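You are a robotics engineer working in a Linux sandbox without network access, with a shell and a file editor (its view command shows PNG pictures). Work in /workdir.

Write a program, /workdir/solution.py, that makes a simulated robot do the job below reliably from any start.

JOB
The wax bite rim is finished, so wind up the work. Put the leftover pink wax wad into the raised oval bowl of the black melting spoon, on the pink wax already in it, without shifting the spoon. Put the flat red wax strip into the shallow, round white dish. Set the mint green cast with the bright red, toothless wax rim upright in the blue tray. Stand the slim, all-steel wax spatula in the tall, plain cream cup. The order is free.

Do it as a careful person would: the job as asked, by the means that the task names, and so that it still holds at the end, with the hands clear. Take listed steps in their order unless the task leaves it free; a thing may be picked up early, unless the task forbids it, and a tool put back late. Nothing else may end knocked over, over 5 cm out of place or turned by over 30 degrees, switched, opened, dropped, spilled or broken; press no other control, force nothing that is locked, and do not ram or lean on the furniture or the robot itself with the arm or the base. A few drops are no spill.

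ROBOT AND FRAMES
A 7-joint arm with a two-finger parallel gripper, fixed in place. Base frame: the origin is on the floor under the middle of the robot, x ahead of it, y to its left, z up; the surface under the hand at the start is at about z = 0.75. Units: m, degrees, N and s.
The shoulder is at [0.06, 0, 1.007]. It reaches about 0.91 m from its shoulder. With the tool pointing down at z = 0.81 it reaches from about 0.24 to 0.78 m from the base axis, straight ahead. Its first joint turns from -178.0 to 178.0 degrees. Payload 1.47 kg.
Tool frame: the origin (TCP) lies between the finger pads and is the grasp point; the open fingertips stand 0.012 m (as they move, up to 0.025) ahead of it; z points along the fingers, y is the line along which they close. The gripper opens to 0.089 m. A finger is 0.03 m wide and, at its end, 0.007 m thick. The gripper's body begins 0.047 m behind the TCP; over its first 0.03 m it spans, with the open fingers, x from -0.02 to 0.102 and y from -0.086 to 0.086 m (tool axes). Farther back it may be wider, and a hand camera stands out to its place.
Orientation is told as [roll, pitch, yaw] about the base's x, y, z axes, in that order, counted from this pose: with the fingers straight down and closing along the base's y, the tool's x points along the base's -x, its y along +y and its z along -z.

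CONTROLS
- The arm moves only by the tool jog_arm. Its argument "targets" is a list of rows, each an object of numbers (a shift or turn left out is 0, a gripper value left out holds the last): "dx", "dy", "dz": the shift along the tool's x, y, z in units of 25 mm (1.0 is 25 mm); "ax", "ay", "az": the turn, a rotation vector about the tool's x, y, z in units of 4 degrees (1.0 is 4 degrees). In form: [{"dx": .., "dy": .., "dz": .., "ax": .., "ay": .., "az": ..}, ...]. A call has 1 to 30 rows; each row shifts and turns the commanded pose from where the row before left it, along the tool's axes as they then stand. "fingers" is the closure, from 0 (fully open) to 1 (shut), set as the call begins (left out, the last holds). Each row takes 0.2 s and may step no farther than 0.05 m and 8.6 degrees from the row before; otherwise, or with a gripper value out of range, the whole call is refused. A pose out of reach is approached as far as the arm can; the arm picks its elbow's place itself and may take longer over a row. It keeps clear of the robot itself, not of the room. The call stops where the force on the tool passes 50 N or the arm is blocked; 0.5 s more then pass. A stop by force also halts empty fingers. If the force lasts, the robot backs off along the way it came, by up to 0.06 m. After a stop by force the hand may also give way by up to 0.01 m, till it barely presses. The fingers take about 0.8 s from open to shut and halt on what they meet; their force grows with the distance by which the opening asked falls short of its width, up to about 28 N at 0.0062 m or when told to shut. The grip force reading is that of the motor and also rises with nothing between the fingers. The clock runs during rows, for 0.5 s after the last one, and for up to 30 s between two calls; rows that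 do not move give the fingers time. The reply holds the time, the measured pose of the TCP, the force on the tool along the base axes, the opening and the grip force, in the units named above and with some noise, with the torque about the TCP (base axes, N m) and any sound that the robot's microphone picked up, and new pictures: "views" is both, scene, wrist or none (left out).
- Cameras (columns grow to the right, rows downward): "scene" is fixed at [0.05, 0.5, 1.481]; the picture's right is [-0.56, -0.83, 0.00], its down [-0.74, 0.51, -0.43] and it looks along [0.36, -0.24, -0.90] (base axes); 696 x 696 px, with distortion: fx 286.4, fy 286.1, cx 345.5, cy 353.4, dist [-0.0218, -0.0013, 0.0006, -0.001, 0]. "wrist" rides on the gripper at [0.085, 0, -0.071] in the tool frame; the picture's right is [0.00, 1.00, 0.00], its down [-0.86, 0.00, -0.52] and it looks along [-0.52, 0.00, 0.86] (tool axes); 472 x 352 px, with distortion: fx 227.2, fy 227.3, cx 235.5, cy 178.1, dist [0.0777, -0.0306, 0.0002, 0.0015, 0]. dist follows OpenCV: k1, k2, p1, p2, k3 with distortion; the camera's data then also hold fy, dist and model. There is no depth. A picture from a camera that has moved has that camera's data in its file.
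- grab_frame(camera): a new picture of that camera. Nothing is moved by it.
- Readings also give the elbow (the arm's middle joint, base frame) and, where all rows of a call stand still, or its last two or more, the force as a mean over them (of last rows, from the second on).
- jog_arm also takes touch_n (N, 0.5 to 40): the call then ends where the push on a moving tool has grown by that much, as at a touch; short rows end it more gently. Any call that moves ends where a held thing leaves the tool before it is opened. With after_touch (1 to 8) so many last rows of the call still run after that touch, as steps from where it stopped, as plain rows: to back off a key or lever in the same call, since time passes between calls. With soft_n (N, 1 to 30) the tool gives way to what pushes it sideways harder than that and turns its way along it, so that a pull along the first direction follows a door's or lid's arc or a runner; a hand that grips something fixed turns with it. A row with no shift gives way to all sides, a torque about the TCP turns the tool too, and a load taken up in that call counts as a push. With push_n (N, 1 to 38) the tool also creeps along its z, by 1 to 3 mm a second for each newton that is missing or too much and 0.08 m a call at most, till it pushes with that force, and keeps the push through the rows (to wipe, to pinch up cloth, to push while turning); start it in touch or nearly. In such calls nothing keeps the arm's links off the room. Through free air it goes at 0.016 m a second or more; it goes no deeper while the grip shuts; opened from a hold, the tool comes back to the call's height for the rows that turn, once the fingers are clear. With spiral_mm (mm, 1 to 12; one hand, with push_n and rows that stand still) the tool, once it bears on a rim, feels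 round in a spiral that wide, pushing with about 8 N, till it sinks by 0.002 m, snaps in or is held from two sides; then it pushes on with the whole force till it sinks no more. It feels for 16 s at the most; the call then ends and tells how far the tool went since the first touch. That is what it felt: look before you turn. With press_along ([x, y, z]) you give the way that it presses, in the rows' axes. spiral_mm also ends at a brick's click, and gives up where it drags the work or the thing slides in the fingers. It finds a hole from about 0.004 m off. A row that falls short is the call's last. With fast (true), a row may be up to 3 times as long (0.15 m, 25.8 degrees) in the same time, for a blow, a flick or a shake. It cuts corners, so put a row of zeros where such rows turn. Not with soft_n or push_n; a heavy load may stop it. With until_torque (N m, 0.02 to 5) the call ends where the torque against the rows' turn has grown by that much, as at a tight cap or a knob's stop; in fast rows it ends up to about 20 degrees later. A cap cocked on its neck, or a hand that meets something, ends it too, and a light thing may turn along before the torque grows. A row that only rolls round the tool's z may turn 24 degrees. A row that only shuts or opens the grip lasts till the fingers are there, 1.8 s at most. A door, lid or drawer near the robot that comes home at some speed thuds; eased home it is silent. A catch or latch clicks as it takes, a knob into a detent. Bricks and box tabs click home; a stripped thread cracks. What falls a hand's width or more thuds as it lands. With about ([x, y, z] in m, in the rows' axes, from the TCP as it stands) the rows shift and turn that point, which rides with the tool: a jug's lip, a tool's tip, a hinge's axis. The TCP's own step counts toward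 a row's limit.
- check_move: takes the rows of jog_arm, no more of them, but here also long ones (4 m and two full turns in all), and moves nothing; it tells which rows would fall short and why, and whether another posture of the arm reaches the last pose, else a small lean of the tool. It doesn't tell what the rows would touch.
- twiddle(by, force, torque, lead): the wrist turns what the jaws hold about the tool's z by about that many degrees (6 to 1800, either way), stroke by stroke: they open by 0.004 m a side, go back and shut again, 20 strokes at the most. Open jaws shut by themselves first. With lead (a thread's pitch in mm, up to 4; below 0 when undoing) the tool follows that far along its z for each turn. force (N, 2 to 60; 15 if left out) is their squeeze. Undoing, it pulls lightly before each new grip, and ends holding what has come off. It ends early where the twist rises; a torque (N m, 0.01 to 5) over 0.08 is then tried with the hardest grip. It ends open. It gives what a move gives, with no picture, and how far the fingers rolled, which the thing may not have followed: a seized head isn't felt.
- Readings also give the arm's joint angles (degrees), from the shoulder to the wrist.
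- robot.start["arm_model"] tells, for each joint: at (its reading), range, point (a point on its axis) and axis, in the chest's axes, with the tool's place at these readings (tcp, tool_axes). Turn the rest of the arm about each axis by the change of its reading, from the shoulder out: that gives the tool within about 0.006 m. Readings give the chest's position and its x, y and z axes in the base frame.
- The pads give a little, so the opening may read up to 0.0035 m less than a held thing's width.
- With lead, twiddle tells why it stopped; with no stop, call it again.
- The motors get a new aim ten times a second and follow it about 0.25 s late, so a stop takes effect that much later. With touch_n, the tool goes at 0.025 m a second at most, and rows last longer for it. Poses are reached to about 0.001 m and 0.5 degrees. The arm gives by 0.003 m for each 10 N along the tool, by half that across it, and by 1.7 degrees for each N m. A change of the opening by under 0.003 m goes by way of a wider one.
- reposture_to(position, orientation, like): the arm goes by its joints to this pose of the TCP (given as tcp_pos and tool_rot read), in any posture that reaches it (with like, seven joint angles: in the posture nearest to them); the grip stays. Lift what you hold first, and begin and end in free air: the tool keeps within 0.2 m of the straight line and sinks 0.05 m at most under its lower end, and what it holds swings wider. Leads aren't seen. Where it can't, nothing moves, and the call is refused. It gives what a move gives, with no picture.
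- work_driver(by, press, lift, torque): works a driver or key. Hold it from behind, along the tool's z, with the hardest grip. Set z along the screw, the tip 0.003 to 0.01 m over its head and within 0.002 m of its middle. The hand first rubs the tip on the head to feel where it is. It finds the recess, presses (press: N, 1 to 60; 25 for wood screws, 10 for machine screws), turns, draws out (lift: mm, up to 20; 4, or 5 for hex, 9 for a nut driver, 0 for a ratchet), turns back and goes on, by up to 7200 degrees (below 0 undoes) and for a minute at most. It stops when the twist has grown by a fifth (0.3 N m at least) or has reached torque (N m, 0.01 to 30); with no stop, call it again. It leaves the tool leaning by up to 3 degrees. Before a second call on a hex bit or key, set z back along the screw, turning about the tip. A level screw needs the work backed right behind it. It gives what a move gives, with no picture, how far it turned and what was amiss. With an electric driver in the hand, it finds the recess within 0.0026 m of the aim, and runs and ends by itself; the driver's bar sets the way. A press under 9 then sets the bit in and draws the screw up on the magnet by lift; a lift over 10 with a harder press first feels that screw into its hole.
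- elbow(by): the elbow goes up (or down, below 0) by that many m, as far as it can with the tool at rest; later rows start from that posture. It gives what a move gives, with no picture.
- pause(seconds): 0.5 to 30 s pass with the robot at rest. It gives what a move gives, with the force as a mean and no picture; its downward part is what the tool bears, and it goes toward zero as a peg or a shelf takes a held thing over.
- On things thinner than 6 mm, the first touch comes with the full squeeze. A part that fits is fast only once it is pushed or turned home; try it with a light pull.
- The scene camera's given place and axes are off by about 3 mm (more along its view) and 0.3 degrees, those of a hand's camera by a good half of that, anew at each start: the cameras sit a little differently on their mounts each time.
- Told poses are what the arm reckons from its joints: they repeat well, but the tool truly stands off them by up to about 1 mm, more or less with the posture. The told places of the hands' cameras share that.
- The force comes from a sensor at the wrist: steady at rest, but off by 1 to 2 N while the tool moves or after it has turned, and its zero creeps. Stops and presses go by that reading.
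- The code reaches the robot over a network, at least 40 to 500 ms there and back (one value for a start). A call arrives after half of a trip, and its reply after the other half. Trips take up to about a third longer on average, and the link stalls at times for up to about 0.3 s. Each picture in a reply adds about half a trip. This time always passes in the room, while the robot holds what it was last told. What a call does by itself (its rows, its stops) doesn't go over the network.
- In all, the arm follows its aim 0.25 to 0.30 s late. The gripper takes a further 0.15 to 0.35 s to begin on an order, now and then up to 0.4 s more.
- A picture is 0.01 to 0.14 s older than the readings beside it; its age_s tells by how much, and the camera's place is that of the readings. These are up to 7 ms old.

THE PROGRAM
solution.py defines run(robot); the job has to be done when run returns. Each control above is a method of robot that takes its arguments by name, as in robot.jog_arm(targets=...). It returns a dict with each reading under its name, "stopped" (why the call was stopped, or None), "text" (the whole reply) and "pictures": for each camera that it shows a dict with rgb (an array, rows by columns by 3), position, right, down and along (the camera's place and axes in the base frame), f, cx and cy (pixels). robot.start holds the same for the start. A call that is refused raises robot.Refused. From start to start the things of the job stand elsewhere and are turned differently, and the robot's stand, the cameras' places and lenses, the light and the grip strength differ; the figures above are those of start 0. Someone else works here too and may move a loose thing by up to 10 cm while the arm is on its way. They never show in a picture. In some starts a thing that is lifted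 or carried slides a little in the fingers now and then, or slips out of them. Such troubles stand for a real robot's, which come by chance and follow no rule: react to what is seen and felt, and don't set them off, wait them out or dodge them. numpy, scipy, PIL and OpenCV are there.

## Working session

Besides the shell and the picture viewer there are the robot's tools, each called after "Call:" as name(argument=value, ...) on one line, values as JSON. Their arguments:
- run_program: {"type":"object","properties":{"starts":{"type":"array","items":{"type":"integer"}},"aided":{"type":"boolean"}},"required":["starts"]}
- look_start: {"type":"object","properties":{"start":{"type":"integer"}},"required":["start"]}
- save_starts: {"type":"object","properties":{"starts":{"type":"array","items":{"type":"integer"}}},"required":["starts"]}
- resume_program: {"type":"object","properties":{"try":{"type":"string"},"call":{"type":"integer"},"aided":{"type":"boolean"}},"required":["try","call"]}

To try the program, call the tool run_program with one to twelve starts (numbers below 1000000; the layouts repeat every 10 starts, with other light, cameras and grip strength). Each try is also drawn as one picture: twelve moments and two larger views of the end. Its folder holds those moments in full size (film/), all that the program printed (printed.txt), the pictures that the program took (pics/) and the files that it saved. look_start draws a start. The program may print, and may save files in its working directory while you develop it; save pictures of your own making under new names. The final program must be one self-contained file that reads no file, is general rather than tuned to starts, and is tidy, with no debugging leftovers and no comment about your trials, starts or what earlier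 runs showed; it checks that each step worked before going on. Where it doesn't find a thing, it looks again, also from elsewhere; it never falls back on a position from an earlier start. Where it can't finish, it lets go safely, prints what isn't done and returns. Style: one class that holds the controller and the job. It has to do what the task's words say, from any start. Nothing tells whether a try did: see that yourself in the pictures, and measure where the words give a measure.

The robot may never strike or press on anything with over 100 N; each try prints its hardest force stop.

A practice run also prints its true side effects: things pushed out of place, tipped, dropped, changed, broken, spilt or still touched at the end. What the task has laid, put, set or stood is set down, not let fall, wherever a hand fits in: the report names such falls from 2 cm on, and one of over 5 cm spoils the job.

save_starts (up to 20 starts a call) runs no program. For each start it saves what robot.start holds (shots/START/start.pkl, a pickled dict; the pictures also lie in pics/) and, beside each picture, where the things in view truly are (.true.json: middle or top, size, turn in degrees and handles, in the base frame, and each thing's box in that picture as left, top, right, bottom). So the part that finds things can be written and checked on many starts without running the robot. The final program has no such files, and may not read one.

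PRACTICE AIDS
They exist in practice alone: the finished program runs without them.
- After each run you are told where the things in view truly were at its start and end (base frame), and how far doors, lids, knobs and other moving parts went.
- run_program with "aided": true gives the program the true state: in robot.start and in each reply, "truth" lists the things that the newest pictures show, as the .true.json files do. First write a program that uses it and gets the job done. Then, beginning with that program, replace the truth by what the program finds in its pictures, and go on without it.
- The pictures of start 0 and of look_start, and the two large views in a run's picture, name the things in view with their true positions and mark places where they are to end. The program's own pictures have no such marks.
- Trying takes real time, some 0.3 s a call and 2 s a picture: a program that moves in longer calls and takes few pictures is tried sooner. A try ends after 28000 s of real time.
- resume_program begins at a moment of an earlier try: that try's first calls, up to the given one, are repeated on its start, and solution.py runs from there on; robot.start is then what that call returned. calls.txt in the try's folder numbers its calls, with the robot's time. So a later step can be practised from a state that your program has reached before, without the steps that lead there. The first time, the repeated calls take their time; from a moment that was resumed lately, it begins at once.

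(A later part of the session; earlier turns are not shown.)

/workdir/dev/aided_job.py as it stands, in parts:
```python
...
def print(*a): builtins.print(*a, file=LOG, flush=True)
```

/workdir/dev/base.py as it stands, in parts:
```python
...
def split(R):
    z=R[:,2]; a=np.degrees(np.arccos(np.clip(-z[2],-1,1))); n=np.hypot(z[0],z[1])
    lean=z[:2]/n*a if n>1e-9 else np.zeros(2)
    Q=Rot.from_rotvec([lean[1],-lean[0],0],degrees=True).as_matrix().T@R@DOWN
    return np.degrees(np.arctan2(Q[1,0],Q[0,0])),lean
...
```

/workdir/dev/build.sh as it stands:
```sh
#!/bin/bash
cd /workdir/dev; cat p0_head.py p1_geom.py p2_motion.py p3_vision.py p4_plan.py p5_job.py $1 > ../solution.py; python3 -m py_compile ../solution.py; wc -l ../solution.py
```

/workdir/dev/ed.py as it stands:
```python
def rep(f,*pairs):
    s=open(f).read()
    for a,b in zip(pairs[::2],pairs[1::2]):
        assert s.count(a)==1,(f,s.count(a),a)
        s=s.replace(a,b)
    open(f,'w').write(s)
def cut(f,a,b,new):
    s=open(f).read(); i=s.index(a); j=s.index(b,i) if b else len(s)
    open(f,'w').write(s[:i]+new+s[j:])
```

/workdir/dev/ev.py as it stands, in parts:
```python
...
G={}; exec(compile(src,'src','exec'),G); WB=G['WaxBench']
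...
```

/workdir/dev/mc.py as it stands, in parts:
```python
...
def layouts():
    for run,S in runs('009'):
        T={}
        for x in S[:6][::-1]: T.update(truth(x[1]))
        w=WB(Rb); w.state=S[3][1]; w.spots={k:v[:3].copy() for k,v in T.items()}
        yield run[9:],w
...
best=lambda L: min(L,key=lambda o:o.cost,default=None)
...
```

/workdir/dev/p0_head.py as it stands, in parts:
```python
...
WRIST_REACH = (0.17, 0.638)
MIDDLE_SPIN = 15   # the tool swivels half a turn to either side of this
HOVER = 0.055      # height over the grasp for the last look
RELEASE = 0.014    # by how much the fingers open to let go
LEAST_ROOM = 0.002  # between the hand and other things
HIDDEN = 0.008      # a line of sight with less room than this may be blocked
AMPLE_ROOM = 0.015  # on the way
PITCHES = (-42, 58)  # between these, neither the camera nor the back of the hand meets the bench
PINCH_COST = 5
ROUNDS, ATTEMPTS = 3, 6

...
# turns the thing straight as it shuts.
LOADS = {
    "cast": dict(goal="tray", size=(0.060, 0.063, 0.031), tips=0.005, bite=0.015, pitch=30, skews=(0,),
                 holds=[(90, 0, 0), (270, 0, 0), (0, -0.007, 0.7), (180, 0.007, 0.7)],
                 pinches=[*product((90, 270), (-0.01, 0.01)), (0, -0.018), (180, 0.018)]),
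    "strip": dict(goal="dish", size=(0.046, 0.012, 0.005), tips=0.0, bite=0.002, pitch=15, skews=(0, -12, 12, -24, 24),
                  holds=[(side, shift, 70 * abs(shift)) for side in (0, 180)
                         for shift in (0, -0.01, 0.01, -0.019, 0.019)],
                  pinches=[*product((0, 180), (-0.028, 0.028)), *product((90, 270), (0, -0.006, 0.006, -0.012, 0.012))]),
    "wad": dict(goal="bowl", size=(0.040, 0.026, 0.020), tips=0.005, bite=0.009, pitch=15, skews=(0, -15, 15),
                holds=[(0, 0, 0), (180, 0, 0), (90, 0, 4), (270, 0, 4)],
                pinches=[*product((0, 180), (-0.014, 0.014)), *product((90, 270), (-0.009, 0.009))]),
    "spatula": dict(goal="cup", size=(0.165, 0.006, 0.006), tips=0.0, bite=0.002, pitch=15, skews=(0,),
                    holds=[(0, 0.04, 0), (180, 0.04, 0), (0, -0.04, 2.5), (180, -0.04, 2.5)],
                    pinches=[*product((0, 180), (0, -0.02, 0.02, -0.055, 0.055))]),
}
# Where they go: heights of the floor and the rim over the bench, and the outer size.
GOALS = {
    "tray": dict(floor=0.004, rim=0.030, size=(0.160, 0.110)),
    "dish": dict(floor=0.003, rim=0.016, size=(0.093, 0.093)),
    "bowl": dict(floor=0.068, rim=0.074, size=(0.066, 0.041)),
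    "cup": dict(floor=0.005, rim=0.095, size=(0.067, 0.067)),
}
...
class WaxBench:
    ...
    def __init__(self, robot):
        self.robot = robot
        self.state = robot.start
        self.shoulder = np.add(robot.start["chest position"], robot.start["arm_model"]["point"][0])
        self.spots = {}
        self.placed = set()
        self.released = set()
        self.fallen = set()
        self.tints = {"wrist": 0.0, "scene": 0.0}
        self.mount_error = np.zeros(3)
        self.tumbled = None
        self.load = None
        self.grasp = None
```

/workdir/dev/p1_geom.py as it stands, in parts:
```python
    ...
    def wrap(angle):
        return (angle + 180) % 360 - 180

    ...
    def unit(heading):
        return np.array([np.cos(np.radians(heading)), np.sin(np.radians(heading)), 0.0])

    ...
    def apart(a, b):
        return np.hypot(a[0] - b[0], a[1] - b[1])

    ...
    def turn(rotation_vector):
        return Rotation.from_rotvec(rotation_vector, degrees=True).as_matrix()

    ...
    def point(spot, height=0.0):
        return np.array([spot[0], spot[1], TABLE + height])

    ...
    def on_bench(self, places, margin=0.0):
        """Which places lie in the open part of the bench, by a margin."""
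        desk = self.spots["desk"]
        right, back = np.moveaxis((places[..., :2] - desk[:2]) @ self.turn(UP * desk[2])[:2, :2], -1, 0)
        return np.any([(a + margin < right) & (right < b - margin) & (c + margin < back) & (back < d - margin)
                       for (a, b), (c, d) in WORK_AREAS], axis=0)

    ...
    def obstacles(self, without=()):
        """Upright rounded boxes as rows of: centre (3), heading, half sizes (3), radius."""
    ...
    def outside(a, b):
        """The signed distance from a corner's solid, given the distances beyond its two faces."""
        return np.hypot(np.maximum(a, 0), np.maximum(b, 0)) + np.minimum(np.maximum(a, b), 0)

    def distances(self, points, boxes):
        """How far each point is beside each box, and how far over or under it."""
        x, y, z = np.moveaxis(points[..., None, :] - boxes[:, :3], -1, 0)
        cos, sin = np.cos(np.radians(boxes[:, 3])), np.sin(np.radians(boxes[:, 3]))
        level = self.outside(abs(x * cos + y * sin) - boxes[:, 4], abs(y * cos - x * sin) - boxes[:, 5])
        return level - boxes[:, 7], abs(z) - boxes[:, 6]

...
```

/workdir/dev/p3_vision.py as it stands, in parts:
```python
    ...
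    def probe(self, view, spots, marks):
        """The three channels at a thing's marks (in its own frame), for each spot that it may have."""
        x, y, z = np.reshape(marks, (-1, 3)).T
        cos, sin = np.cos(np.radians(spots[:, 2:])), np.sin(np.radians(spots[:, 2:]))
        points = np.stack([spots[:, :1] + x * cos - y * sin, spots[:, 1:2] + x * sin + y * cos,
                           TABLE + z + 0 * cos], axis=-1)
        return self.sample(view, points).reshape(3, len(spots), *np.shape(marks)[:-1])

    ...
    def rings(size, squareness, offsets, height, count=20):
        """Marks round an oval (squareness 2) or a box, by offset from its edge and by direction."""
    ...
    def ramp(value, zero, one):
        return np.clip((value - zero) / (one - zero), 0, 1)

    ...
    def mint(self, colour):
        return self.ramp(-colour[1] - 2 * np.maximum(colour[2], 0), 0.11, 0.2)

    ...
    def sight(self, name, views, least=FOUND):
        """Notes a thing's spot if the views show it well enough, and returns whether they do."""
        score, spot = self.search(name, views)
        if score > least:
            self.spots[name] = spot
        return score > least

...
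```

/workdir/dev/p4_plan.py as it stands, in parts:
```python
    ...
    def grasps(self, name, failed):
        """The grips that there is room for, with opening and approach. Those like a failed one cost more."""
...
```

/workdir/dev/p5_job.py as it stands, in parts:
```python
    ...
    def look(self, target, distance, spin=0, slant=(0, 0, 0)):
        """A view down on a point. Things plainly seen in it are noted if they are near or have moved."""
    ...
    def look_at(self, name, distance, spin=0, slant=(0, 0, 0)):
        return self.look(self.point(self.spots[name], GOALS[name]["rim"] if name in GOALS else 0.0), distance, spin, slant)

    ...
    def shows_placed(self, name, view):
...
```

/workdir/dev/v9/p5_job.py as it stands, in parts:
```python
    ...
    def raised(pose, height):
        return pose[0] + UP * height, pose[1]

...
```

View /tmp/m.png

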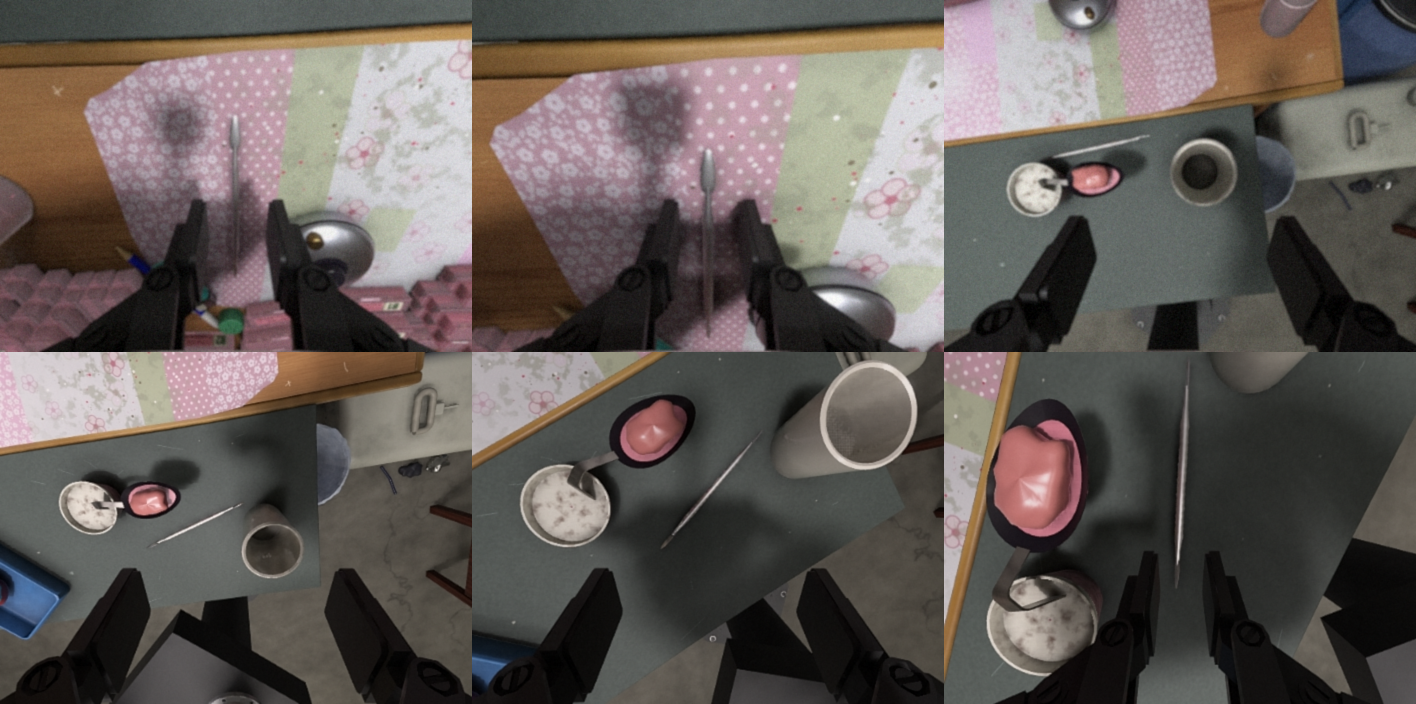

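```bash
cd /workdir/dev; cat mc.py; cat data.py | head -40; grep -v "^ *search\|^ *fit" ../runs/018_start62/log.txt | sed -n '/DROP spat/,$p' | cut -c1-150 | head -30
```

```text
from ev import *
np.set_printoptions(suppress=True,precision=3,linewidth=200)
def layouts():
    for run,S in runs('009'):
        T={}
        for x in S[:6][::-1]: T.update(truth(x[1]))
        w=WB(Rb); w.state=S[3][1]; w.spots={k:v[:3].copy() for k,v in T.items()}
        yield run[9:],w
def hold(w,n,o):
    w.load,w.grasp=n,o; st=dict(w.state); p=o.pose; st['finger_gap']=o.width; st['tcp_pos']=p[0]; st['tool_rot']=Rot.from_matrix(p[1]@DOWN.T).as_euler('xyz',degrees=True); st['joint angles']=[0]*6+[-w.spin(p)]; w.state=st
best=lambda L: min(L,key=lambda o:o.cost,default=None)
if __name__=='__main__':
    rng=np.random.default_rng(int(sys.argv[2])); n=sys.argv[1]; R=[]; N=0
    for run,w in layouts():
        s0=w.spots[n].copy(); boxes=w.obstacles([n]); sz=G['LOADS'][n]['size']
        for k in range(int(sys.argv[3])):
            w.spots[n]=s0+np.append(rng.uniform(.06,.1)*uv(rng.uniform(0,360)),rng.uniform(-40,40))*(k>0)
            sp=w.spots[n]
            out=w.rings(sz,2.7 if n in('wad','cast') else 12,[0],0,60)[0]@w.turn(G['UP']*sp[2]).T+w.point(sp,sz[2]/2)
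            d=w.outside(*w.distances(out,boxes)).min(); lv=w.distances(out,boxes[boxes[:,2]<.9])[0].min()
            if d<0.004 or not w.on_bench(out).all() or w.ground(n): continue
            N+=1
            if lv>0.04 and w.apart(sp,w.shoulder)<.6 and w.apart(sp,w.shoulder)>.28 and n!='spatula': continue
            t0=time.time(); g=sorted(w.grasps(n,[]),key=lambda o:o.cost); t=time.time()-t0
            dk=w.spots['desk']; where='(%.3f %.3f)'%((sp[:2]-dk[:2])@uv(dk[2]),(sp[:2]-dk[:2])@uv(dk[2]+90))
            if not g: print(run,k,where,'d %.3f %.3f'%(d,lv),'NONE'); R.append('none'); continue
            o=g[0]; st=w.state; hold(w,n,o); c=w.can_carry(); d2=best(w.set_downs() if c else w.ways_out()); w.load=None; w.state=st
            if not d2: print(run,k,where,'NO WAY ON',c); R.append('stuck')
            f,l=w.facing_and_lean(o.pose[1]); R.append('firm' if o.firm else 'pinch')
            if o.cost>11: print(run,k,where,'d %.3f %.3f'%(d,lv),'cost %.1f firm %d side %.0f lean %.0f gap %.3f room %.3f'%(o.cost,o.firm,w.wrap(f-sp[2]),np.linalg.norm(l),o.gap,w.clearance([o.pose,o.over],w.hand_balls(o.gap),boxes)),o.load_pose[0],'t %.1f'%t)
        w.spots[n]=s0
    print(n,N,{k:R.count(k) for k in set(R)})
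from geo import *
import glob
NAMES = {'pink wax wad': ('wad', 90), 'red wax strip': ('strip', 0), 'melting spoon bowl': ('bowl', 0), 'instrument cup': ('cup', 0),
         'steel wax spatula': ('spatula', 0), 'mint cast with wax rim': ('cast', -90), 'white plastic dish': ('dish', 0), 'finished tray': ('tray', 0)}
def truth(s):
    T={}
    for t in s['truth']:
        if t['name'] in NAMES:
            n,o=NAMES[t['name']]; c=t.get('centre',t.get('top')); T[n]=np.array([c[0],c[1],t['yaw']+o,c[2]])
    if 'bowl' in T: b=T['bowl']; T['desk']=np.array([*(b[:2]-0.0716*uv(b[2])+0.071*uv(b[2]+90)),b[2],0.75])
    return T
def runs(pat='00[67]'):
    for d in sorted(glob.glob(f'/workdir/runs/{pat}*/shots.pkl')):
        yield d.split('/')[-2],pickle.load(open(d,'rb'))
   !! DROP spatula 0.027 [0.439 0.275 0.935]
   !! LIES [([0.364, 0.297, 0.753], 120)] #58
 put  -> False z 0.9823 gap 0.0
 locate spatula ... t 401.0
 locate spatula -> True z 0.8993 gap 0.0888
 way 0 of 72 cost 10.2 spin -74 lean 22 gap 0.024 w 0.006 PINCH x 0.025
 pick spatula ... t 413.5
   still_there spatula -> True z 0.8303 gap 0.0237
     feel  -> True z 0.779 gap 0.0237
   reach_round spatula -> True z 0.779 gap 0.0237
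   still_there spatula -> True z 0.779 gap 0.0237
 pick spatula -> False z 0.8243 gap 0.024
 locate spatula ... t 439.0
 locate spatula -> True z 0.8962 gap 0.0883
 way 0 of 92 cost 9.6 spin 107 lean 15 gap 0.017 w 0.006 firm x -0.028
 pick spatula ... t 443.7
   still_there spatula -> True z 0.8304 gap 0.0163
     feel  -> True z 0.7783 gap 0.0163
   reach_round spatula -> True z 0.7783 gap 0.0163
   still_there spatula -> True z 0.7783 gap 0.0163
 pick spatula -> True z 0.7784 gap 0.0072
 can_carry  -> True z 0.7784 gap 0.0072
 put  ... t 472.6
   way 0 of 13 cost 0.5 spin 90 lean 57 [0.4238, 0.2176, 0.8749]
     !! 478.4 stopped in row 19: the held thing left the tool; the commanded pose is [0.387, 0.2568, 0.9812] 0.0
   !! travel failed 0.05191672825010357 [51.5, -12.7, -26.7, 131.0, 28.8, 63.0, -121.8]
 put  -> False z 0.9812 gap 0.0
 locate spatula ... t 478.4
 locate spatula -> False z 0.8734 gap 0.0888
 check spatula ... t 527.6
```

```bash
cd /workdir/dev; ./build.sh; head -12 ev.py; cat > mc2.py <<'EOF'
from mc import *
rng=np.random.default_rng(1); n='spatula'; res={}
L=G['LOADS'][n]; base=dict(L)
V={'base':{}, 'skew20':dict(skews=(0,-20,20)), 'skew2040':dict(skews=(0,-20,20,-40,40))}
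for run,w in layouts():
    boxes=w.obstacles([n]); sz=L['size']; k=0; w.released={'wad'}
    for x in ('wad','strip','cast'): w.spots.pop(x)
    s0=w.spots[n].copy()
    while k<8:
        c=s0+(w.spots['cup']-s0)*rng.uniform(0,1)
        sp=w.spots[n]=np.append(c[:2]+rng.normal(0,.05,2),rng.uniform(0,180))
        out=w.rings(sz,12,[0],0,60)[0]@w.turn(G['UP']*sp[2]).T+w.point(sp,sz[2]/2)
        if w.outside(*w.distances(out,boxes)).min()<0 or not w.on_bench(out).all(): continue
        k+=1; row=[]
        for name,v in V.items():
            L.update(base); L.update(v)
            g=best(w.grasps(n,[])); row.append(None if not g else round(g.cost,1)); res.setdefault(name,[]).append(g is None)
            if g and name=='base':
                for o in list(V)[1:]: res.setdefault(o,[]).append(False)
                break
        if row[0] is None:
            b=w.spots['bowl']; print(run,row,'cup d %.3f bowl d %.3f'%(w.apart(sp,w.spots['cup']),w.apart(sp,b)),'ang %.0f'%w.wrap(2*(sp[2]-b[2])/2))
print({k:np.mean(v) for k,v in res.items()})
EOF
OMP_NUM_THREADS=1 timeout 560 python3 mc2.py
```

```text
1480 ../solution.py
from data import *
import sys,time,warnings
from collections import defaultdict
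src=''.join(open(f).read() for f in ('p0_head.py','p1_geom.py','p2_motion.py','p3_vision.py','p4_plan.py'))
import os
if os.path.exists('p5_job.py'): src+=open('p5_job.py').read()
G={}; exec(compile(src,'src','exec'),G); WB=G['WaxBench']
class Rb: start=start(0)
def bench(s,T,load=None):
    w=WB(Rb); w.state=s; w.spots={'desk':T['desk'][:3]}
    if load and s['finger_gap']>0.002:
        p,r=w.pose; w.load=load; w.load_pose=(r.T@(T[load][[0,1,3]]-p),np.diag([1.,-1,-1]))
21 [None, None, np.float64(22.2)] cup d 0.066 bowl d 0.084 ang 164
27 [None, np.float64(16.1), np.float64(16.1)] cup d 0.115 bowl d 0.042 ang 127
{'base': np.float64(0.025), 'skew20': np.float64(0.0125), 'skew2040': np.float64(0.0)}
```

```bash
cd /workdir/dev; cat > mc3.py <<'EOF'
from mc import *
rng=np.random.default_rng(1); n='spatula'
L=G['LOADS'][n]; L['skews']=(0,-35,35)
for run,w in layouts():
    w.released={'wad'}
    for x in ('wad','strip','cast'): w.spots.pop(x)
    t=time.time(); g=w.grasps(n,[]); t=time.time()-t
    a=best([o for o in g if not o.skew]); b=best([o for o in g if o.skew])
    print(run,'%.1f %.1f t %.1f'%(a.cost,b.cost,t))
EOF
OMP_NUM_THREADS=1 timeout 560 python3 mc3.py
```

```text
20 0.1 3.1 t 2.0
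21 2.4 19.0 t 0.8
22 0.2 3.0 t 2.1
23 0.1 3.0 t 2.0
24 0.2 3.1 t 2.0
25 0.1 3.1 t 1.9
26 0.2 3.0 t 2.0
27 0.2 3.0 t 2.0
28 0.1 2.9 t 1.8
29 0.9 3.9 t 1.3
```

```bash
cd /workdir/dev; python3 - <<'EOF'
from ed import *
cut('p0_head.py','LOADS = {','# Where they go','''LOADS = {
    "cast": dict(
        goal="tray", size=(0.060, 0.063, 0.031), tips=0.005, bite=0.015, pitch=30, skews=(0,),
        holds=[(90, 0, 0), (270, 0, 0), (0, -0.007, 0.7), (180, 0.007, 0.7)],
        pinches=[*product((90, 270), (-0.01, 0.01)), (0, -0.018), (180, 0.018)]),
    "strip": dict(
        goal="dish", size=(0.046, 0.012, 0.005), tips=0.0, bite=0.002, pitch=15, skews=(0, -12, 12, -24, 24),
        holds=[(side, shift, 70 * abs(shift)) for side in (0, 180) for shift in (0, -0.01, 0.01, -0.019, 0.019)],
        pinches=[*product((0, 180), (-0.028, 0.028)), *product((90, 270), (0, -0.006, 0.006, -0.012, 0.012))]),
    "wad": dict(
        goal="bowl", size=(0.040, 0.026, 0.020), tips=0.005, bite=0.009, pitch=15, skews=(0, -15, 15),
        holds=[(0, 0, 0), (180, 0, 0), (90, 0, 4), (270, 0, 4)],
        pinches=[*product((0, 180), (-0.014, 0.014)), *product((90, 270), (-0.009, 0.009))]),
    "spatula": dict(
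        goal="cup", size=(0.165, 0.006, 0.006), tips=0.0, bite=0.002, pitch=15, skews=(0, -35, 35),
        holds=[(0, 0.04, 0), (180, 0.04, 0), (0, -0.04, 2.5), (180, -0.04, 2.5)],
        pinches=[*product((0, 180), (0, -0.02, 0.02, -0.055, 0.055))]),
}
''')
EOF
./build.sh; awk 'length>116{print FILENAME":"FNR": "length": "$0}' p[0-5]_*.py; python3 - <<'EOF'
import ast,re
s=open('/workdir/solution.py').read(); t=ast.parse(s)
names=[n.name for n in ast.walk(t) if isinstance(n,ast.FunctionDef)]+[x.id for n in t.body if isinstance(n,ast.Assign) for x in ast.walk(n.targets[0]) if isinstance(x,ast.Name)]
print([n for n in names if len(re.findall(r'\b'+n+r'\b',s))<2])
EOF
python3 -m pyflakes ../solution.py 2>&1 | head
```

```text
1483 ../solution.py
p3_vision.py:199: 118:         colour = self.probe(view, spots, self.rings(spec["size"], 2, (-0.02, -0.007, -0.002, 0.003), spec["rim"], 24))
p3_vision.py:294: 118:                     spots += [(*((a + b) / 2 + x * self.unit(heading)[:2] + y * self.unit(heading + 90)[:2]), heading)
p3_vision.py:369: 118:         masks = np.nan_to_num([red, np.maximum(self.mint(colour), bleached), self.ramp(colour[0], 4.1, 3.7)], nan=0.2)
p4_plan.py:56: 122:             corner = (foot + shift * self.unit(facing - skew) - np.sign(pitch) * (before - behind) / 2 * self.unit(facing)
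p4_plan.py:99: 118:             approach = [((position + over[0]) / 2, rotation)] + [self.raised(over, rise) for rise in (0, 0.025, 0.05)]
p4_plan.py:126: 121:             ways = [(outward + a, lean * self.unit(outward), offset * self.unit(outward + a) - back * self.unit(outward),
p4_plan.py:127: 124:                      lean / 5 + 50 * back) for a in range(-180, 180, 30) for lean in range(0, 41, 5) for back in (0, 0.008)]
p5_job.py:58: 123:         return self.look(self.point(self.spots[name], GOALS[name]["rim"] if name in GOALS else 0.0), distance, spin, slant)
p5_job.py:69: 120:             if self.sight(name, [self.look_at(name, 0.25, slant=slant)]) and self.apart(last, self.spots[name]) < 0.012:
p5_job.py:145: 120:             if self.sight(goal, [view]) and self.apart(last, self.spots[goal]) < 0.02 and self.shows_placed(name, view):
['__init__', 'rate_wad', 'rate_strip', 'rate_cast', 'rate_standing', 'rate_spatula', 'rate_tray', 'rate_dish', 'rate_cup', 'rate_bowl', 'rate_desk']
python3.13: No module named pyflakes
```

```bash
cd /workdir/dev; python3 - <<'EOF'
from ed import *
rep('p3_vision.py',
'''        colour = self.probe(view, spots, self.rings(spec["size"], 2, (-0.02, -0.007, -0.002, 0.003), spec["rim"], 24))
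''','''        marks = self.rings(spec["size"], 2, (-0.02, -0.007, -0.002, 0.003), spec["rim"], 24)
        colour = self.probe(view, spots, marks)
''',
'''                    spots += [(*((a + b) / 2 + x * self.unit(heading)[:2] + y * self.unit(heading + 90)[:2]), heading)
''','''                    spots += [np.append((a + b) / 2, heading) + x * self.unit(heading) + y * self.unit(heading + 90)
''',
'''        masks = np.nan_to_num([red, np.maximum(self.mint(colour), bleached), self.ramp(colour[0], 4.1, 3.7)], nan=0.2)
        (red, mint, dark), beyond = np.split(masks, [len(marks)], axis=2)
''','''        masks = [red, np.maximum(self.mint(colour), bleached), self.ramp(colour[0], 4.1, 3.7)]
        (red, mint, dark), beyond = np.split(np.nan_to_num(masks, nan=0.2), [len(marks)], axis=2)
''')
rep('p4_plan.py',
'''            corner = (foot + shift * self.unit(facing - skew) - np.sign(pitch) * (before - behind) / 2 * self.unit(facing)
''','''            corner = (foot + shift * self.unit(facing - skew)
                      - np.sign(pitch) * (before - behind) / 2 * self.unit(facing)
''',
'''            approach = [((position + over[0]) / 2, rotation)] + [self.raised(over, rise) for rise in (0, 0.025, 0.05)]
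''','''            halfway = (position + over[0]) / 2, rotation
            approach = [halfway, over, self.raised(over, 0.025), self.raised(over, 0.05)]
''',
'''            ways = [(outward + a, lean * self.unit(outward), offset * self.unit(outward + a) - back * self.unit(outward),
                     lean / 5 + 50 * back) for a in range(-180, 180, 30) for lean in range(0, 41, 5) for back in (0, 0.008)]
''','''            ways = [(outward + a, lean * self.unit(outward),
                     offset * self.unit(outward + a) - back * self.unit(outward), lean / 5 + 50 * back)
                    for a in range(-180, 180, 30) for lean in range(0, 41, 5) for back in (0, 0.008)]
''')
rep('p5_job.py',
'''        return self.look(self.point(self.spots[name], GOALS[name]["rim"] if name in GOALS else 0.0), distance, spin, slant)
''','''        height = GOALS[name]["rim"] if name in GOALS else 0.0
        return self.look(self.point(self.spots[name], height), distance, spin, slant)
''',
'''            if self.sight(name, [self.look_at(name, 0.25, slant=slant)]) and self.apart(last, self.spots[name]) < 0.012:
''','''            view = self.look_at(name, 0.25, slant=slant)
            if self.sight(name, [view]) and self.apart(last, self.spots[name]) < 0.012:
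''',
'''            if self.sight(goal, [view]) and self.apart(last, self.spots[goal]) < 0.02 and self.shows_placed(name, view):
''','''            over_goal = self.sight(goal, [view]) and self.apart(last, self.spots[goal]) < 0.02
            if over_goal and self.shows_placed(name, view):
''')
rep('p0_head.py', '''        self.spots = {}
        self.placed = set()
        self.released = set()
        self.fallen = set()
        self.tints = {"wrist": 0.0, "scene": 0.0}
        self.mount_error = np.zeros(3)
        self.tumbled = None
        self.load = None
        self.grasp = None
''','''        self.tints = {"wrist": 0.0, "scene": 0.0}
        self.mount_error = np.zeros(3)
        self.spots = {}         # where each thing was last seen
        self.placed = set()     # things seen in their goals
        self.released = set()   # things that have been in the hand
        self.fallen = set()     # things that have slipped out of it and have yet to be set down properly
        self.tumbled = None     # the cast's centre and axes while it is off its base
        self.load = None        # the thing in the hand
        self.grasp = None       # how it was taken
''')
cut('p0_head.py','MIDDLE_SPIN =','ROUNDS,','''MIDDLE_SPIN = 15     # the tool swivels half a turn to either side of this
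PITCHES = (-42, 58)  # between these, neither the camera nor the back of the hand meets the bench
HOVER = 0.055        # height over the grasp for the last look
RELEASE = 0.014      # by how much the fingers open to let go
LEAST_ROOM = 0.002   # between the hand and other things, in a grasp
AMPLE_ROOM = 0.015   # and on the way
HIDDEN = 0.008       # a line of sight with less room than this may be blocked
PINCH_COST = 5
''')
EOF
./build.sh tail4.py
```

```text
1577 ../solution.py
```

Call:
run_program(starts=[71,73,74,77,79,72], aided=true)

```text
start 71: the program ran to its end; ended at 572 s after 326 calls; force stops 0; side effects: wax plate tipped; picture: runs/022_start71/film.png
truly, at the start (base frame, m): pink wax wad middle [0.209, 0.356, 0.76], turned 165.0 degrees; melting spoon bowl top [0.422, 0.388, 0.815], turned -45.0 degrees; red wax strip middle [0.331, 0.276, 0.752], turned 138.0 degrees; white plastic dish middle [0.178, 0.768, 0.758], turned -5.0 degrees; mint cast with wax rim middle [0.42, 0.618, 0.766], turned 147.0 degrees; finished tray top [0.028, 0.646, 0.754], turned -104.0 degrees; steel wax spatula middle [0.611, 0.482, 0.754], turned -137.0 degrees; instrument cup middle [0.502, 0.296, 0.798], turned 78.0 degrees; wax melting spoon middle [0.387, 0.419, 0.787], turned -45.0 degrees; beige note middle [0.488, 0.704, 1.012], turned -45.0 degrees; cream note middle [0.539, 0.642, 1.012], turned -45.0 degrees; blue job tray middle [0.028, 0.646, 0.765], turned -104.0 degrees
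truly, at the end (base frame, m): pink wax wad middle [0.419, 0.388, 0.827], turned -136.0 degrees; melting spoon bowl top [0.421, 0.387, 0.815], turned -46.0 degrees; red wax strip middle [0.177, 0.737, 0.764], turned -136.0 degrees; white plastic dish middle [0.178, 0.768, 0.758], turned -5.0 degrees; mint cast with wax rim middle [0.021, 0.648, 0.769], turned 166.0 degrees; finished tray top [0.022, 0.648, 0.754], turned -104.0 degrees; steel wax spatula middle [0.44, 0.411, 0.753], turned 115.0 degrees; instrument cup middle [0.502, 0.296, 0.798], turned 78.0 degrees; blue job tray middle [0.022, 0.648, 0.765], turned -104.0 degrees
truly, parts that move: tooth case lid turns from 0 (shut) to 150 (open) degrees: -0 at the start, -0 to -0 on the way, -0 at the end; tooth case lid turns from 0 (shut) to 150 (open) degrees: -0 at the start, -0 to -0 on the way, -0 at the end; tooth case lid turns from 0 (shut) to 150 (open) degrees: -0 at the start, -0 to -0 on the way, -0 at the end; tooth case lid turns from 0 (shut) to 150 (open) degrees: -0 at the start, -0 to -0 on the way, -0 at the end; tooth case lid turns from 0 (shut) to 150 (open) degrees: -0 at the start, -0 to -0 on the way, -0 at the end; tooth case lid turns from 0 (shut) to 150 (open) degrees: -0 at the start, -0 to -0 on the way, -0 at the end; tooth case lid turns from 0 (shut) to 150 (open) degrees: -0 at the start, -0 to -0 on the way, -0 at the end; tooth case lid turns from 0 (shut) to 150 (open) degrees: -0 at the start, -0 to -0 on the way, -0 at the end
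Not done: the strip was not seen in the dish.

start 73: the program ran to its end; ended at 1432 s after 687 calls; force stops 0; side effects: none; picture: runs/022_start73/film.png
truly, at the start (base frame, m): pink wax wad middle [0.149, 0.301, 0.76], turned 55.0 degrees; melting spoon bowl top [0.387, 0.282, 0.815], turned -45.0 degrees; red wax strip middle [0.409, 0.145, 0.752], turned -120.0 degrees; white plastic dish middle [0.209, 0.672, 0.758], turned -11.0 degrees; mint cast with wax rim middle [0.407, 0.521, 0.766], turned 171.0 degrees; finished tray top [0.116, 0.45, 0.754], turned -170.0 degrees; steel wax spatula middle [0.474, 0.363, 0.754], turned 111.0 degrees; instrument cup middle [0.528, 0.189, 0.798], turned -121.0 degrees; beige note middle [0.452, 0.598, 1.012], turned -45.0 degrees; cream note middle [0.504, 0.535, 1.012], turned -45.0 degrees; yellow note middle [0.371, 0.679, 1.027], turned -45.0 degrees; yellow study cast middle [0.507, 0.677, 1.074], turned -55.0 degrees; blue study cast middle [0.571, 0.613, 1.071], turned -43.0 degrees; cream study cast middle [0.635, 0.549, 1.074], turned -31.0 degrees; wax melting spoon middle [0.351, 0.313, 0.787], turned -45.0 degrees; white note middle [0.656, 0.391, 1.012], turned -45.0 degrees
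truly, at the end (base frame, m): pink wax wad middle [0.386, 0.283, 0.828], turned 49.0 degrees; melting spoon bowl top [0.387, 0.282, 0.815], turned -45.0 degrees; red wax strip middle [0.205, 0.665, 0.756], turned 49.0 degrees; white plastic dish middle [0.209, 0.672, 0.758], turned -11.0 degrees; mint cast with wax rim middle [0.13, 0.452, 0.769], turned -84.0 degrees; finished tray top [0.13, 0.454, 0.754], turned -175.0 degrees; steel wax spatula middle [0.535, 0.175, 0.826], turned -69.0 degrees; instrument cup middle [0.529, 0.188, 0.798], turned -122.0 degrees; blue job tray middle [0.13, 0.454, 0.765], turned -175.0 degrees; wax melting spoon middle [0.351, 0.313, 0.787], turned -45.0 degrees; yellow note middle [0.371, 0.679, 1.027], turned -45.0 degrees; beige note middle [0.452, 0.598, 1.012], turned -45.0 degrees
truly, parts that move: tooth case lid turns from 0 (shut) to 150 (open) degrees: -0 at the start, -0 to -0 on the way, -0 at the end; tooth case lid turns from 0 (shut) to 150 (open) degrees: -0 at the start, -0 to -0 on the way, -0 at the end; tooth case lid turns from 0 (shut) to 150 (open) degrees: -0 at the start, -0 to -0 on the way, -0 at the end; tooth case lid turns from 0 (shut) to 150 (open) degrees: -0 at the start, -0 to -0 on the way, -0 at the end; tooth case lid turns from 0 (shut) to 150 (open) degrees: -0 at the start, -0 to -0 on the way, -0 at the end; tooth case lid turns from 0 (shut) to 150 (open) degrees: -0 at the start, -0 to -0 on the way, -0 at the end; tooth case lid turns from 0 (shut) to 150 (open) degrees: -0 at the start, -0 to -0 on the way, -0 at the end; tooth case lid turns from 0 (shut) to 150 (open) degrees: -0 at the start, -0 to -0 on the way, -0 at the end
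Not done: the spatula was not seen in the cup.

start 74: the program ran to its end; ended at 641 s after 334 calls; force stops 0; side effects: mint cast with wax rim was let fall 3 cm into its place; picture: runs/022_start74/film.png
truly, at the start (base frame, m): pink wax wad middle [0.346, 0.427, 0.76], turned -71.0 degrees; melting spoon bowl top [0.458, 0.282, 0.815], turned -45.0 degrees; red wax strip middle [0.44, 0.188, 0.752], turned -112.0 degrees; white plastic dish middle [0.275, 0.714, 0.758], turned 142.0 degrees; mint cast with wax rim middle [0.411, 0.547, 0.766], turned 73.0 degrees; finished tray top [0.124, 0.639, 0.754], turned 29.0 degrees; steel wax spatula middle [0.605, 0.301, 0.754], turned -57.0 degrees; instrument cup middle [0.498, 0.136, 0.798], turned 4.0 degrees; yellow note middle [0.441, 0.679, 1.027], turned -45.0 degrees; beige note middle [0.523, 0.598, 1.012], turned -45.0 degrees; wax melting spoon middle [0.422, 0.313, 0.787], turned -45.0 degrees; blue job tray middle [0.124, 0.639, 0.765], turned 29.0 degrees; cream note middle [0.575, 0.536, 1.012], turned -45.0 degrees; yellow study cast middle [0.577, 0.677, 1.074], turned -55.0 degrees
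truly, at the end (base frame, m): pink wax wad middle [0.401, 0.358, 0.793], turned -179.0 degrees; melting spoon bowl top [0.458, 0.282, 0.815], turned -45.0 degrees; red wax strip middle [0.276, 0.708, 0.756], turned 102.0 degrees; white plastic dish middle [0.275, 0.714, 0.758], turned 142.0 degrees; mint cast with wax rim middle [0.163, 0.649, 0.769], turned -172.0 degrees; finished tray top [0.124, 0.639, 0.754], turned 29.0 degrees; steel wax spatula middle [0.485, 0.143, 0.826], turned 156.0 degrees; instrument cup middle [0.498, 0.136, 0.798], turned 4.0 degrees; blue job tray middle [0.124, 0.639, 0.765], turned 29.0 degrees; wax melting spoon middle [0.422, 0.313, 0.787], turned -45.0 degrees
truly, parts that move: tooth case lid turns from 0 (shut) to 150 (open) degrees: -0 at the start, -0 to -0 on the way, -0 at the end; tooth case lid turns from 0 (shut) to 150 (open) degrees: -0 at the start, -0 to -0 on the way, -0 at the end; tooth case lid turns from 0 (shut) to 150 (open) degrees: -0 at the start, -0 to -0 on the way, -0 at the end; tooth case lid turns from 0 (shut) to 150 (open) degrees: -0 at the start, -0 to -0 on the way, -0 at the end; tooth case lid turns from 0 (shut) to 150 (open) degrees: -0 at the start, -0 to -0 on the way, -0 at the end; tooth case lid turns from 0 (shut) to 150 (open) degrees: -0 at the start, -0 to -0 on the way, -0 at the end; tooth case lid turns from 0 (shut) to 150 (open) degrees: -0 at the start, -0 to -0 on the way, -0 at the end; tooth case lid turns from 0 (shut) to 150 (open) degrees: -0 at the start, -0 to -0 on the way, -0 at the end
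Not done: the wad was not seen in the bowl.

start 77: the program ran to its end; ended at 504 s after 258 calls; force stops 0; side effects: mint cast with wax rim was let fall 2 cm into its place; picture: runs/022_start77/film.png
truly, at the start (base frame, m): pink wax wad middle [0.363, 0.269, 0.76], turned -74.0 degrees; melting spoon bowl top [0.523, -0.025, 0.815], turned -90.0 degrees; red wax strip middle [0.381, 0.067, 0.752], turned 93.0 degrees; white plastic dish middle [0.66, 0.386, 0.758], turned -123.0 degrees; mint cast with wax rim middle [0.672, 0.202, 0.766], turned -5.0 degrees; finished tray top [0.424, 0.458, 0.754], turned -100.0 degrees; steel wax spatula middle [0.63, -0.07, 0.754], turned -97.0 degrees; instrument cup middle [0.448, -0.158, 0.798], turned -102.0 degrees; wax melting spoon middle [0.52, 0.023, 0.787], turned -90.0 degrees; cream note middle [0.785, 0.072, 1.012], turned -90.0 degrees; white note middle [0.791, -0.137, 1.012], turned -90.0 degrees; beige note middle [0.793, 0.153, 1.012], turned -90.0 degrees; torch head middle [0.7, -0.276, 0.828], turned -90.0 degrees; oilcloth mat middle [0.734, 0.03, 0.75], turned -90.0 degrees; wick holder middle [0.765, -0.019, 0.777], turned -90.0 degrees
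truly, at the end (base frame, m): pink wax wad middle [0.524, -0.024, 0.828], turned 178.0 degrees; melting spoon bowl top [0.523, -0.025, 0.815], turned -90.0 degrees; red wax strip middle [0.655, 0.386, 0.756], turned -180.0 degrees; white plastic dish middle [0.66, 0.386, 0.758], turned -123.0 degrees; mint cast with wax rim middle [0.434, 0.422, 0.769], turned 95.0 degrees; finished tray top [0.427, 0.457, 0.754], turned -99.0 degrees; steel wax spatula middle [0.524, -0.042, 0.753], turned -103.0 degrees; instrument cup middle [0.448, -0.158, 0.798], turned -102.0 degrees; blue job tray middle [0.427, 0.457, 0.765], turned -99.0 degrees
truly, parts that move: tooth case lid turns from 0 (shut) to 150 (open) degrees: -0 at the start, -0 to -0 on the way, -0 at the end; tooth case lid turns from 0 (shut) to 150 (open) degrees: -0 at the start, -0 to -0 on the way, -0 at the end; tooth case lid turns from 0 (shut) to 150 (open) degrees: -0 at the start, -0 to -0 on the way, -0 at the end; tooth case lid turns from 0 (shut) to 150 (open) degrees: -0 at the start, -0 to -0 on the way, -0 at the end; tooth case lid turns from 0 (shut) to 150 (open) degrees: -0 at the start, -0 to -0 on the way, -0 at the end; tooth case lid turns from 0 (shut) to 150 (open) degrees: -0 at the start, -0 to -0 on the way, -0 at the end; tooth case lid turns from 0 (shut) to 150 (open) degrees: -0 at the start, -0 to -0 on the way, -0 at the end; tooth case lid turns from 0 (shut) to 150 (open) degrees: -0 at the start, -0 to -0 on the way, -0 at the end
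Not done: the spatula was not seen in the cup.

start 79: the program ran to its end; ended at 536 s after 310 calls; force stops 0; side effects: none; picture: runs/022_start79/film.png
truly, at the start (base frame, m): pink wax wad middle [0.544, 0.256, 0.76], turned 119.0 degrees; melting spoon bowl top [0.493, 0.317, 0.815], turned -45.0 degrees; red wax strip middle [0.364, 0.46, 0.752], turned 161.0 degrees; white plastic dish middle [0.275, 0.703, 0.758], turned 131.0 degrees; mint cast with wax rim middle [0.519, 0.479, 0.766], turned -131.0 degrees; finished tray top [0.129, 0.6, 0.754], turned -93.0 degrees; steel wax spatula middle [0.638, 0.39, 0.754], turned 140.0 degrees; instrument cup middle [0.406, 0.219, 0.798], turned 127.0 degrees; wax melting spoon middle [0.457, 0.349, 0.787], turned -45.0 degrees; cream note middle [0.61, 0.571, 1.012], turned -45.0 degrees; white note middle [0.762, 0.427, 1.012], turned -45.0 degrees; beige note middle [0.558, 0.633, 1.012], turned -45.0 degrees
truly, at the end (base frame, m): pink wax wad middle [0.491, 0.319, 0.828], turned -127.0 degrees; melting spoon bowl top [0.493, 0.317, 0.815], turned -45.0 degrees; red wax strip middle [0.275, 0.703, 0.756], turned -167.0 degrees; white plastic dish middle [0.275, 0.703, 0.758], turned 131.0 degrees; mint cast with wax rim middle [0.13, 0.6, 0.769], turned 178.0 degrees; finished tray top [0.129, 0.601, 0.754], turned -93.0 degrees; steel wax spatula middle [0.416, 0.207, 0.826], turned 127.0 degrees; instrument cup middle [0.406, 0.219, 0.798], turned 127.0 degrees; blue job tray middle [0.129, 0.601, 0.765], turned -93.0 degrees
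truly, parts that move: tooth case lid turns from 0 (shut) to 150 (open) degrees: -0 at the start, -0 to -0 on the way, -0 at the end; tooth case lid turns from 0 (shut) to 150 (open) degrees: -0 at the start, -0 to -0 on the way, -0 at the end; tooth case lid turns from 0 (shut) to 150 (open) degrees: -0 at the start, -0 to -0 on the way, -0 at the end; tooth case lid turns from 0 (shut) to 150 (open) degrees: -0 at the start, -0 to -0 on the way, -0 at the end; tooth case lid turns from 0 (shut) to 150 (open) degrees: -0 at the start, -0 to -0 on the way, -0 at the end; lighter button slides from 0 (shut) to 4 (open) mm: -0 at the start, -0 to -0 on the way, -0 at the end; tooth case lid turns from 0 (shut) to 150 (open) degrees: -0 at the start, -0 to -0 on the way, -0 at the end; tooth case lid turns from 0 (shut) to 150 (open) degrees: -0 at the start, -0 to -0 on the way, -0 at the end

start 72: the program ran to its end; ended at 491 s after 255 calls; force stops 0; side effects: none; picture: runs/022_start72/film.png
truly, at the start (base frame, m): pink wax wad middle [0.326, 0.186, 0.76], turned 92.0 degrees; melting spoon bowl top [0.387, 0.353, 0.815], turned -45.0 degrees; red wax strip middle [0.226, 0.301, 0.752], turned 141.0 degrees; white plastic dish middle [0.145, 0.761, 0.758], turned 15.0 degrees; mint cast with wax rim middle [0.399, 0.601, 0.766], turned 0.0 degrees; finished tray top [0.117, 0.479, 0.754], turned 84.0 degrees; steel wax spatula middle [0.455, 0.456, 0.754], turned 133.0 degrees; instrument cup middle [0.426, 0.216, 0.798], turned -72.0 degrees; cream note middle [0.504, 0.606, 1.012], turned -45.0 degrees; beige note middle [0.452, 0.669, 1.012], turned -45.0 degrees; wax melting spoon middle [0.351, 0.384, 0.787], turned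 -45.0 degrees; yellow note middle [0.37, 0.75, 1.027], turned -45.0 degrees; white note middle [0.656, 0.462, 1.012], turned -45.0 degrees; blue job tray middle [0.117, 0.479, 0.765], turned 84.0 degrees; blue study cast middle [0.571, 0.684, 1.071], turned -43.0 degrees; cream study cast middle [0.635, 0.62, 1.074], turned -31.0 degrees
truly, at the end (base frame, m): pink wax wad middle [0.386, 0.353, 0.828], turned 45.0 degrees; melting spoon bowl top [0.387, 0.353, 0.815], turned -45.0 degrees; red wax strip middle [0.144, 0.755, 0.756], turned 83.0 degrees; white plastic dish middle [0.147, 0.76, 0.758], turned 15.0 degrees; mint cast with wax rim middle [0.115, 0.478, 0.769], turned -6.0 degrees; finished tray top [0.117, 0.48, 0.754], turned 84.0 degrees; steel wax spatula middle [0.405, 0.376, 0.753], turned 125.0 degrees; instrument cup middle [0.426, 0.216, 0.798], turned -72.0 degrees; blue job tray middle [0.117, 0.48, 0.765], turned 84.0 degrees; wax melting spoon middle [0.351, 0.384, 0.787], turned -45.0 degrees
truly, parts that move: tooth case lid turns from 0 (shut) to 150 (open) degrees: -0 at the start, -0 to -0 on the way, -0 at the end; tooth case lid turns from 0 (shut) to 150 (open) degrees: -0 at the start, -0 to -0 on the way, -0 at the end; tooth case lid turns from 0 (shut) to 150 (open) degrees: -0 at the start, -0 to -0 on the way, -0 at the end; tooth case lid turns from 0 (shut) to 150 (open) degrees: -0 at the start, -0 to -0 on the way, -0 at the end; tooth case lid turns from 0 (shut) to 150 (open) degrees: -0 at the start, -0 to -0 on the way, -0 at the end; tooth case lid turns from 0 (shut) to 150 (open) degrees: -0 at the start, -0 to -0 on the way, -0 at the end
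Not done: the spatula was not seen in the cup.
```

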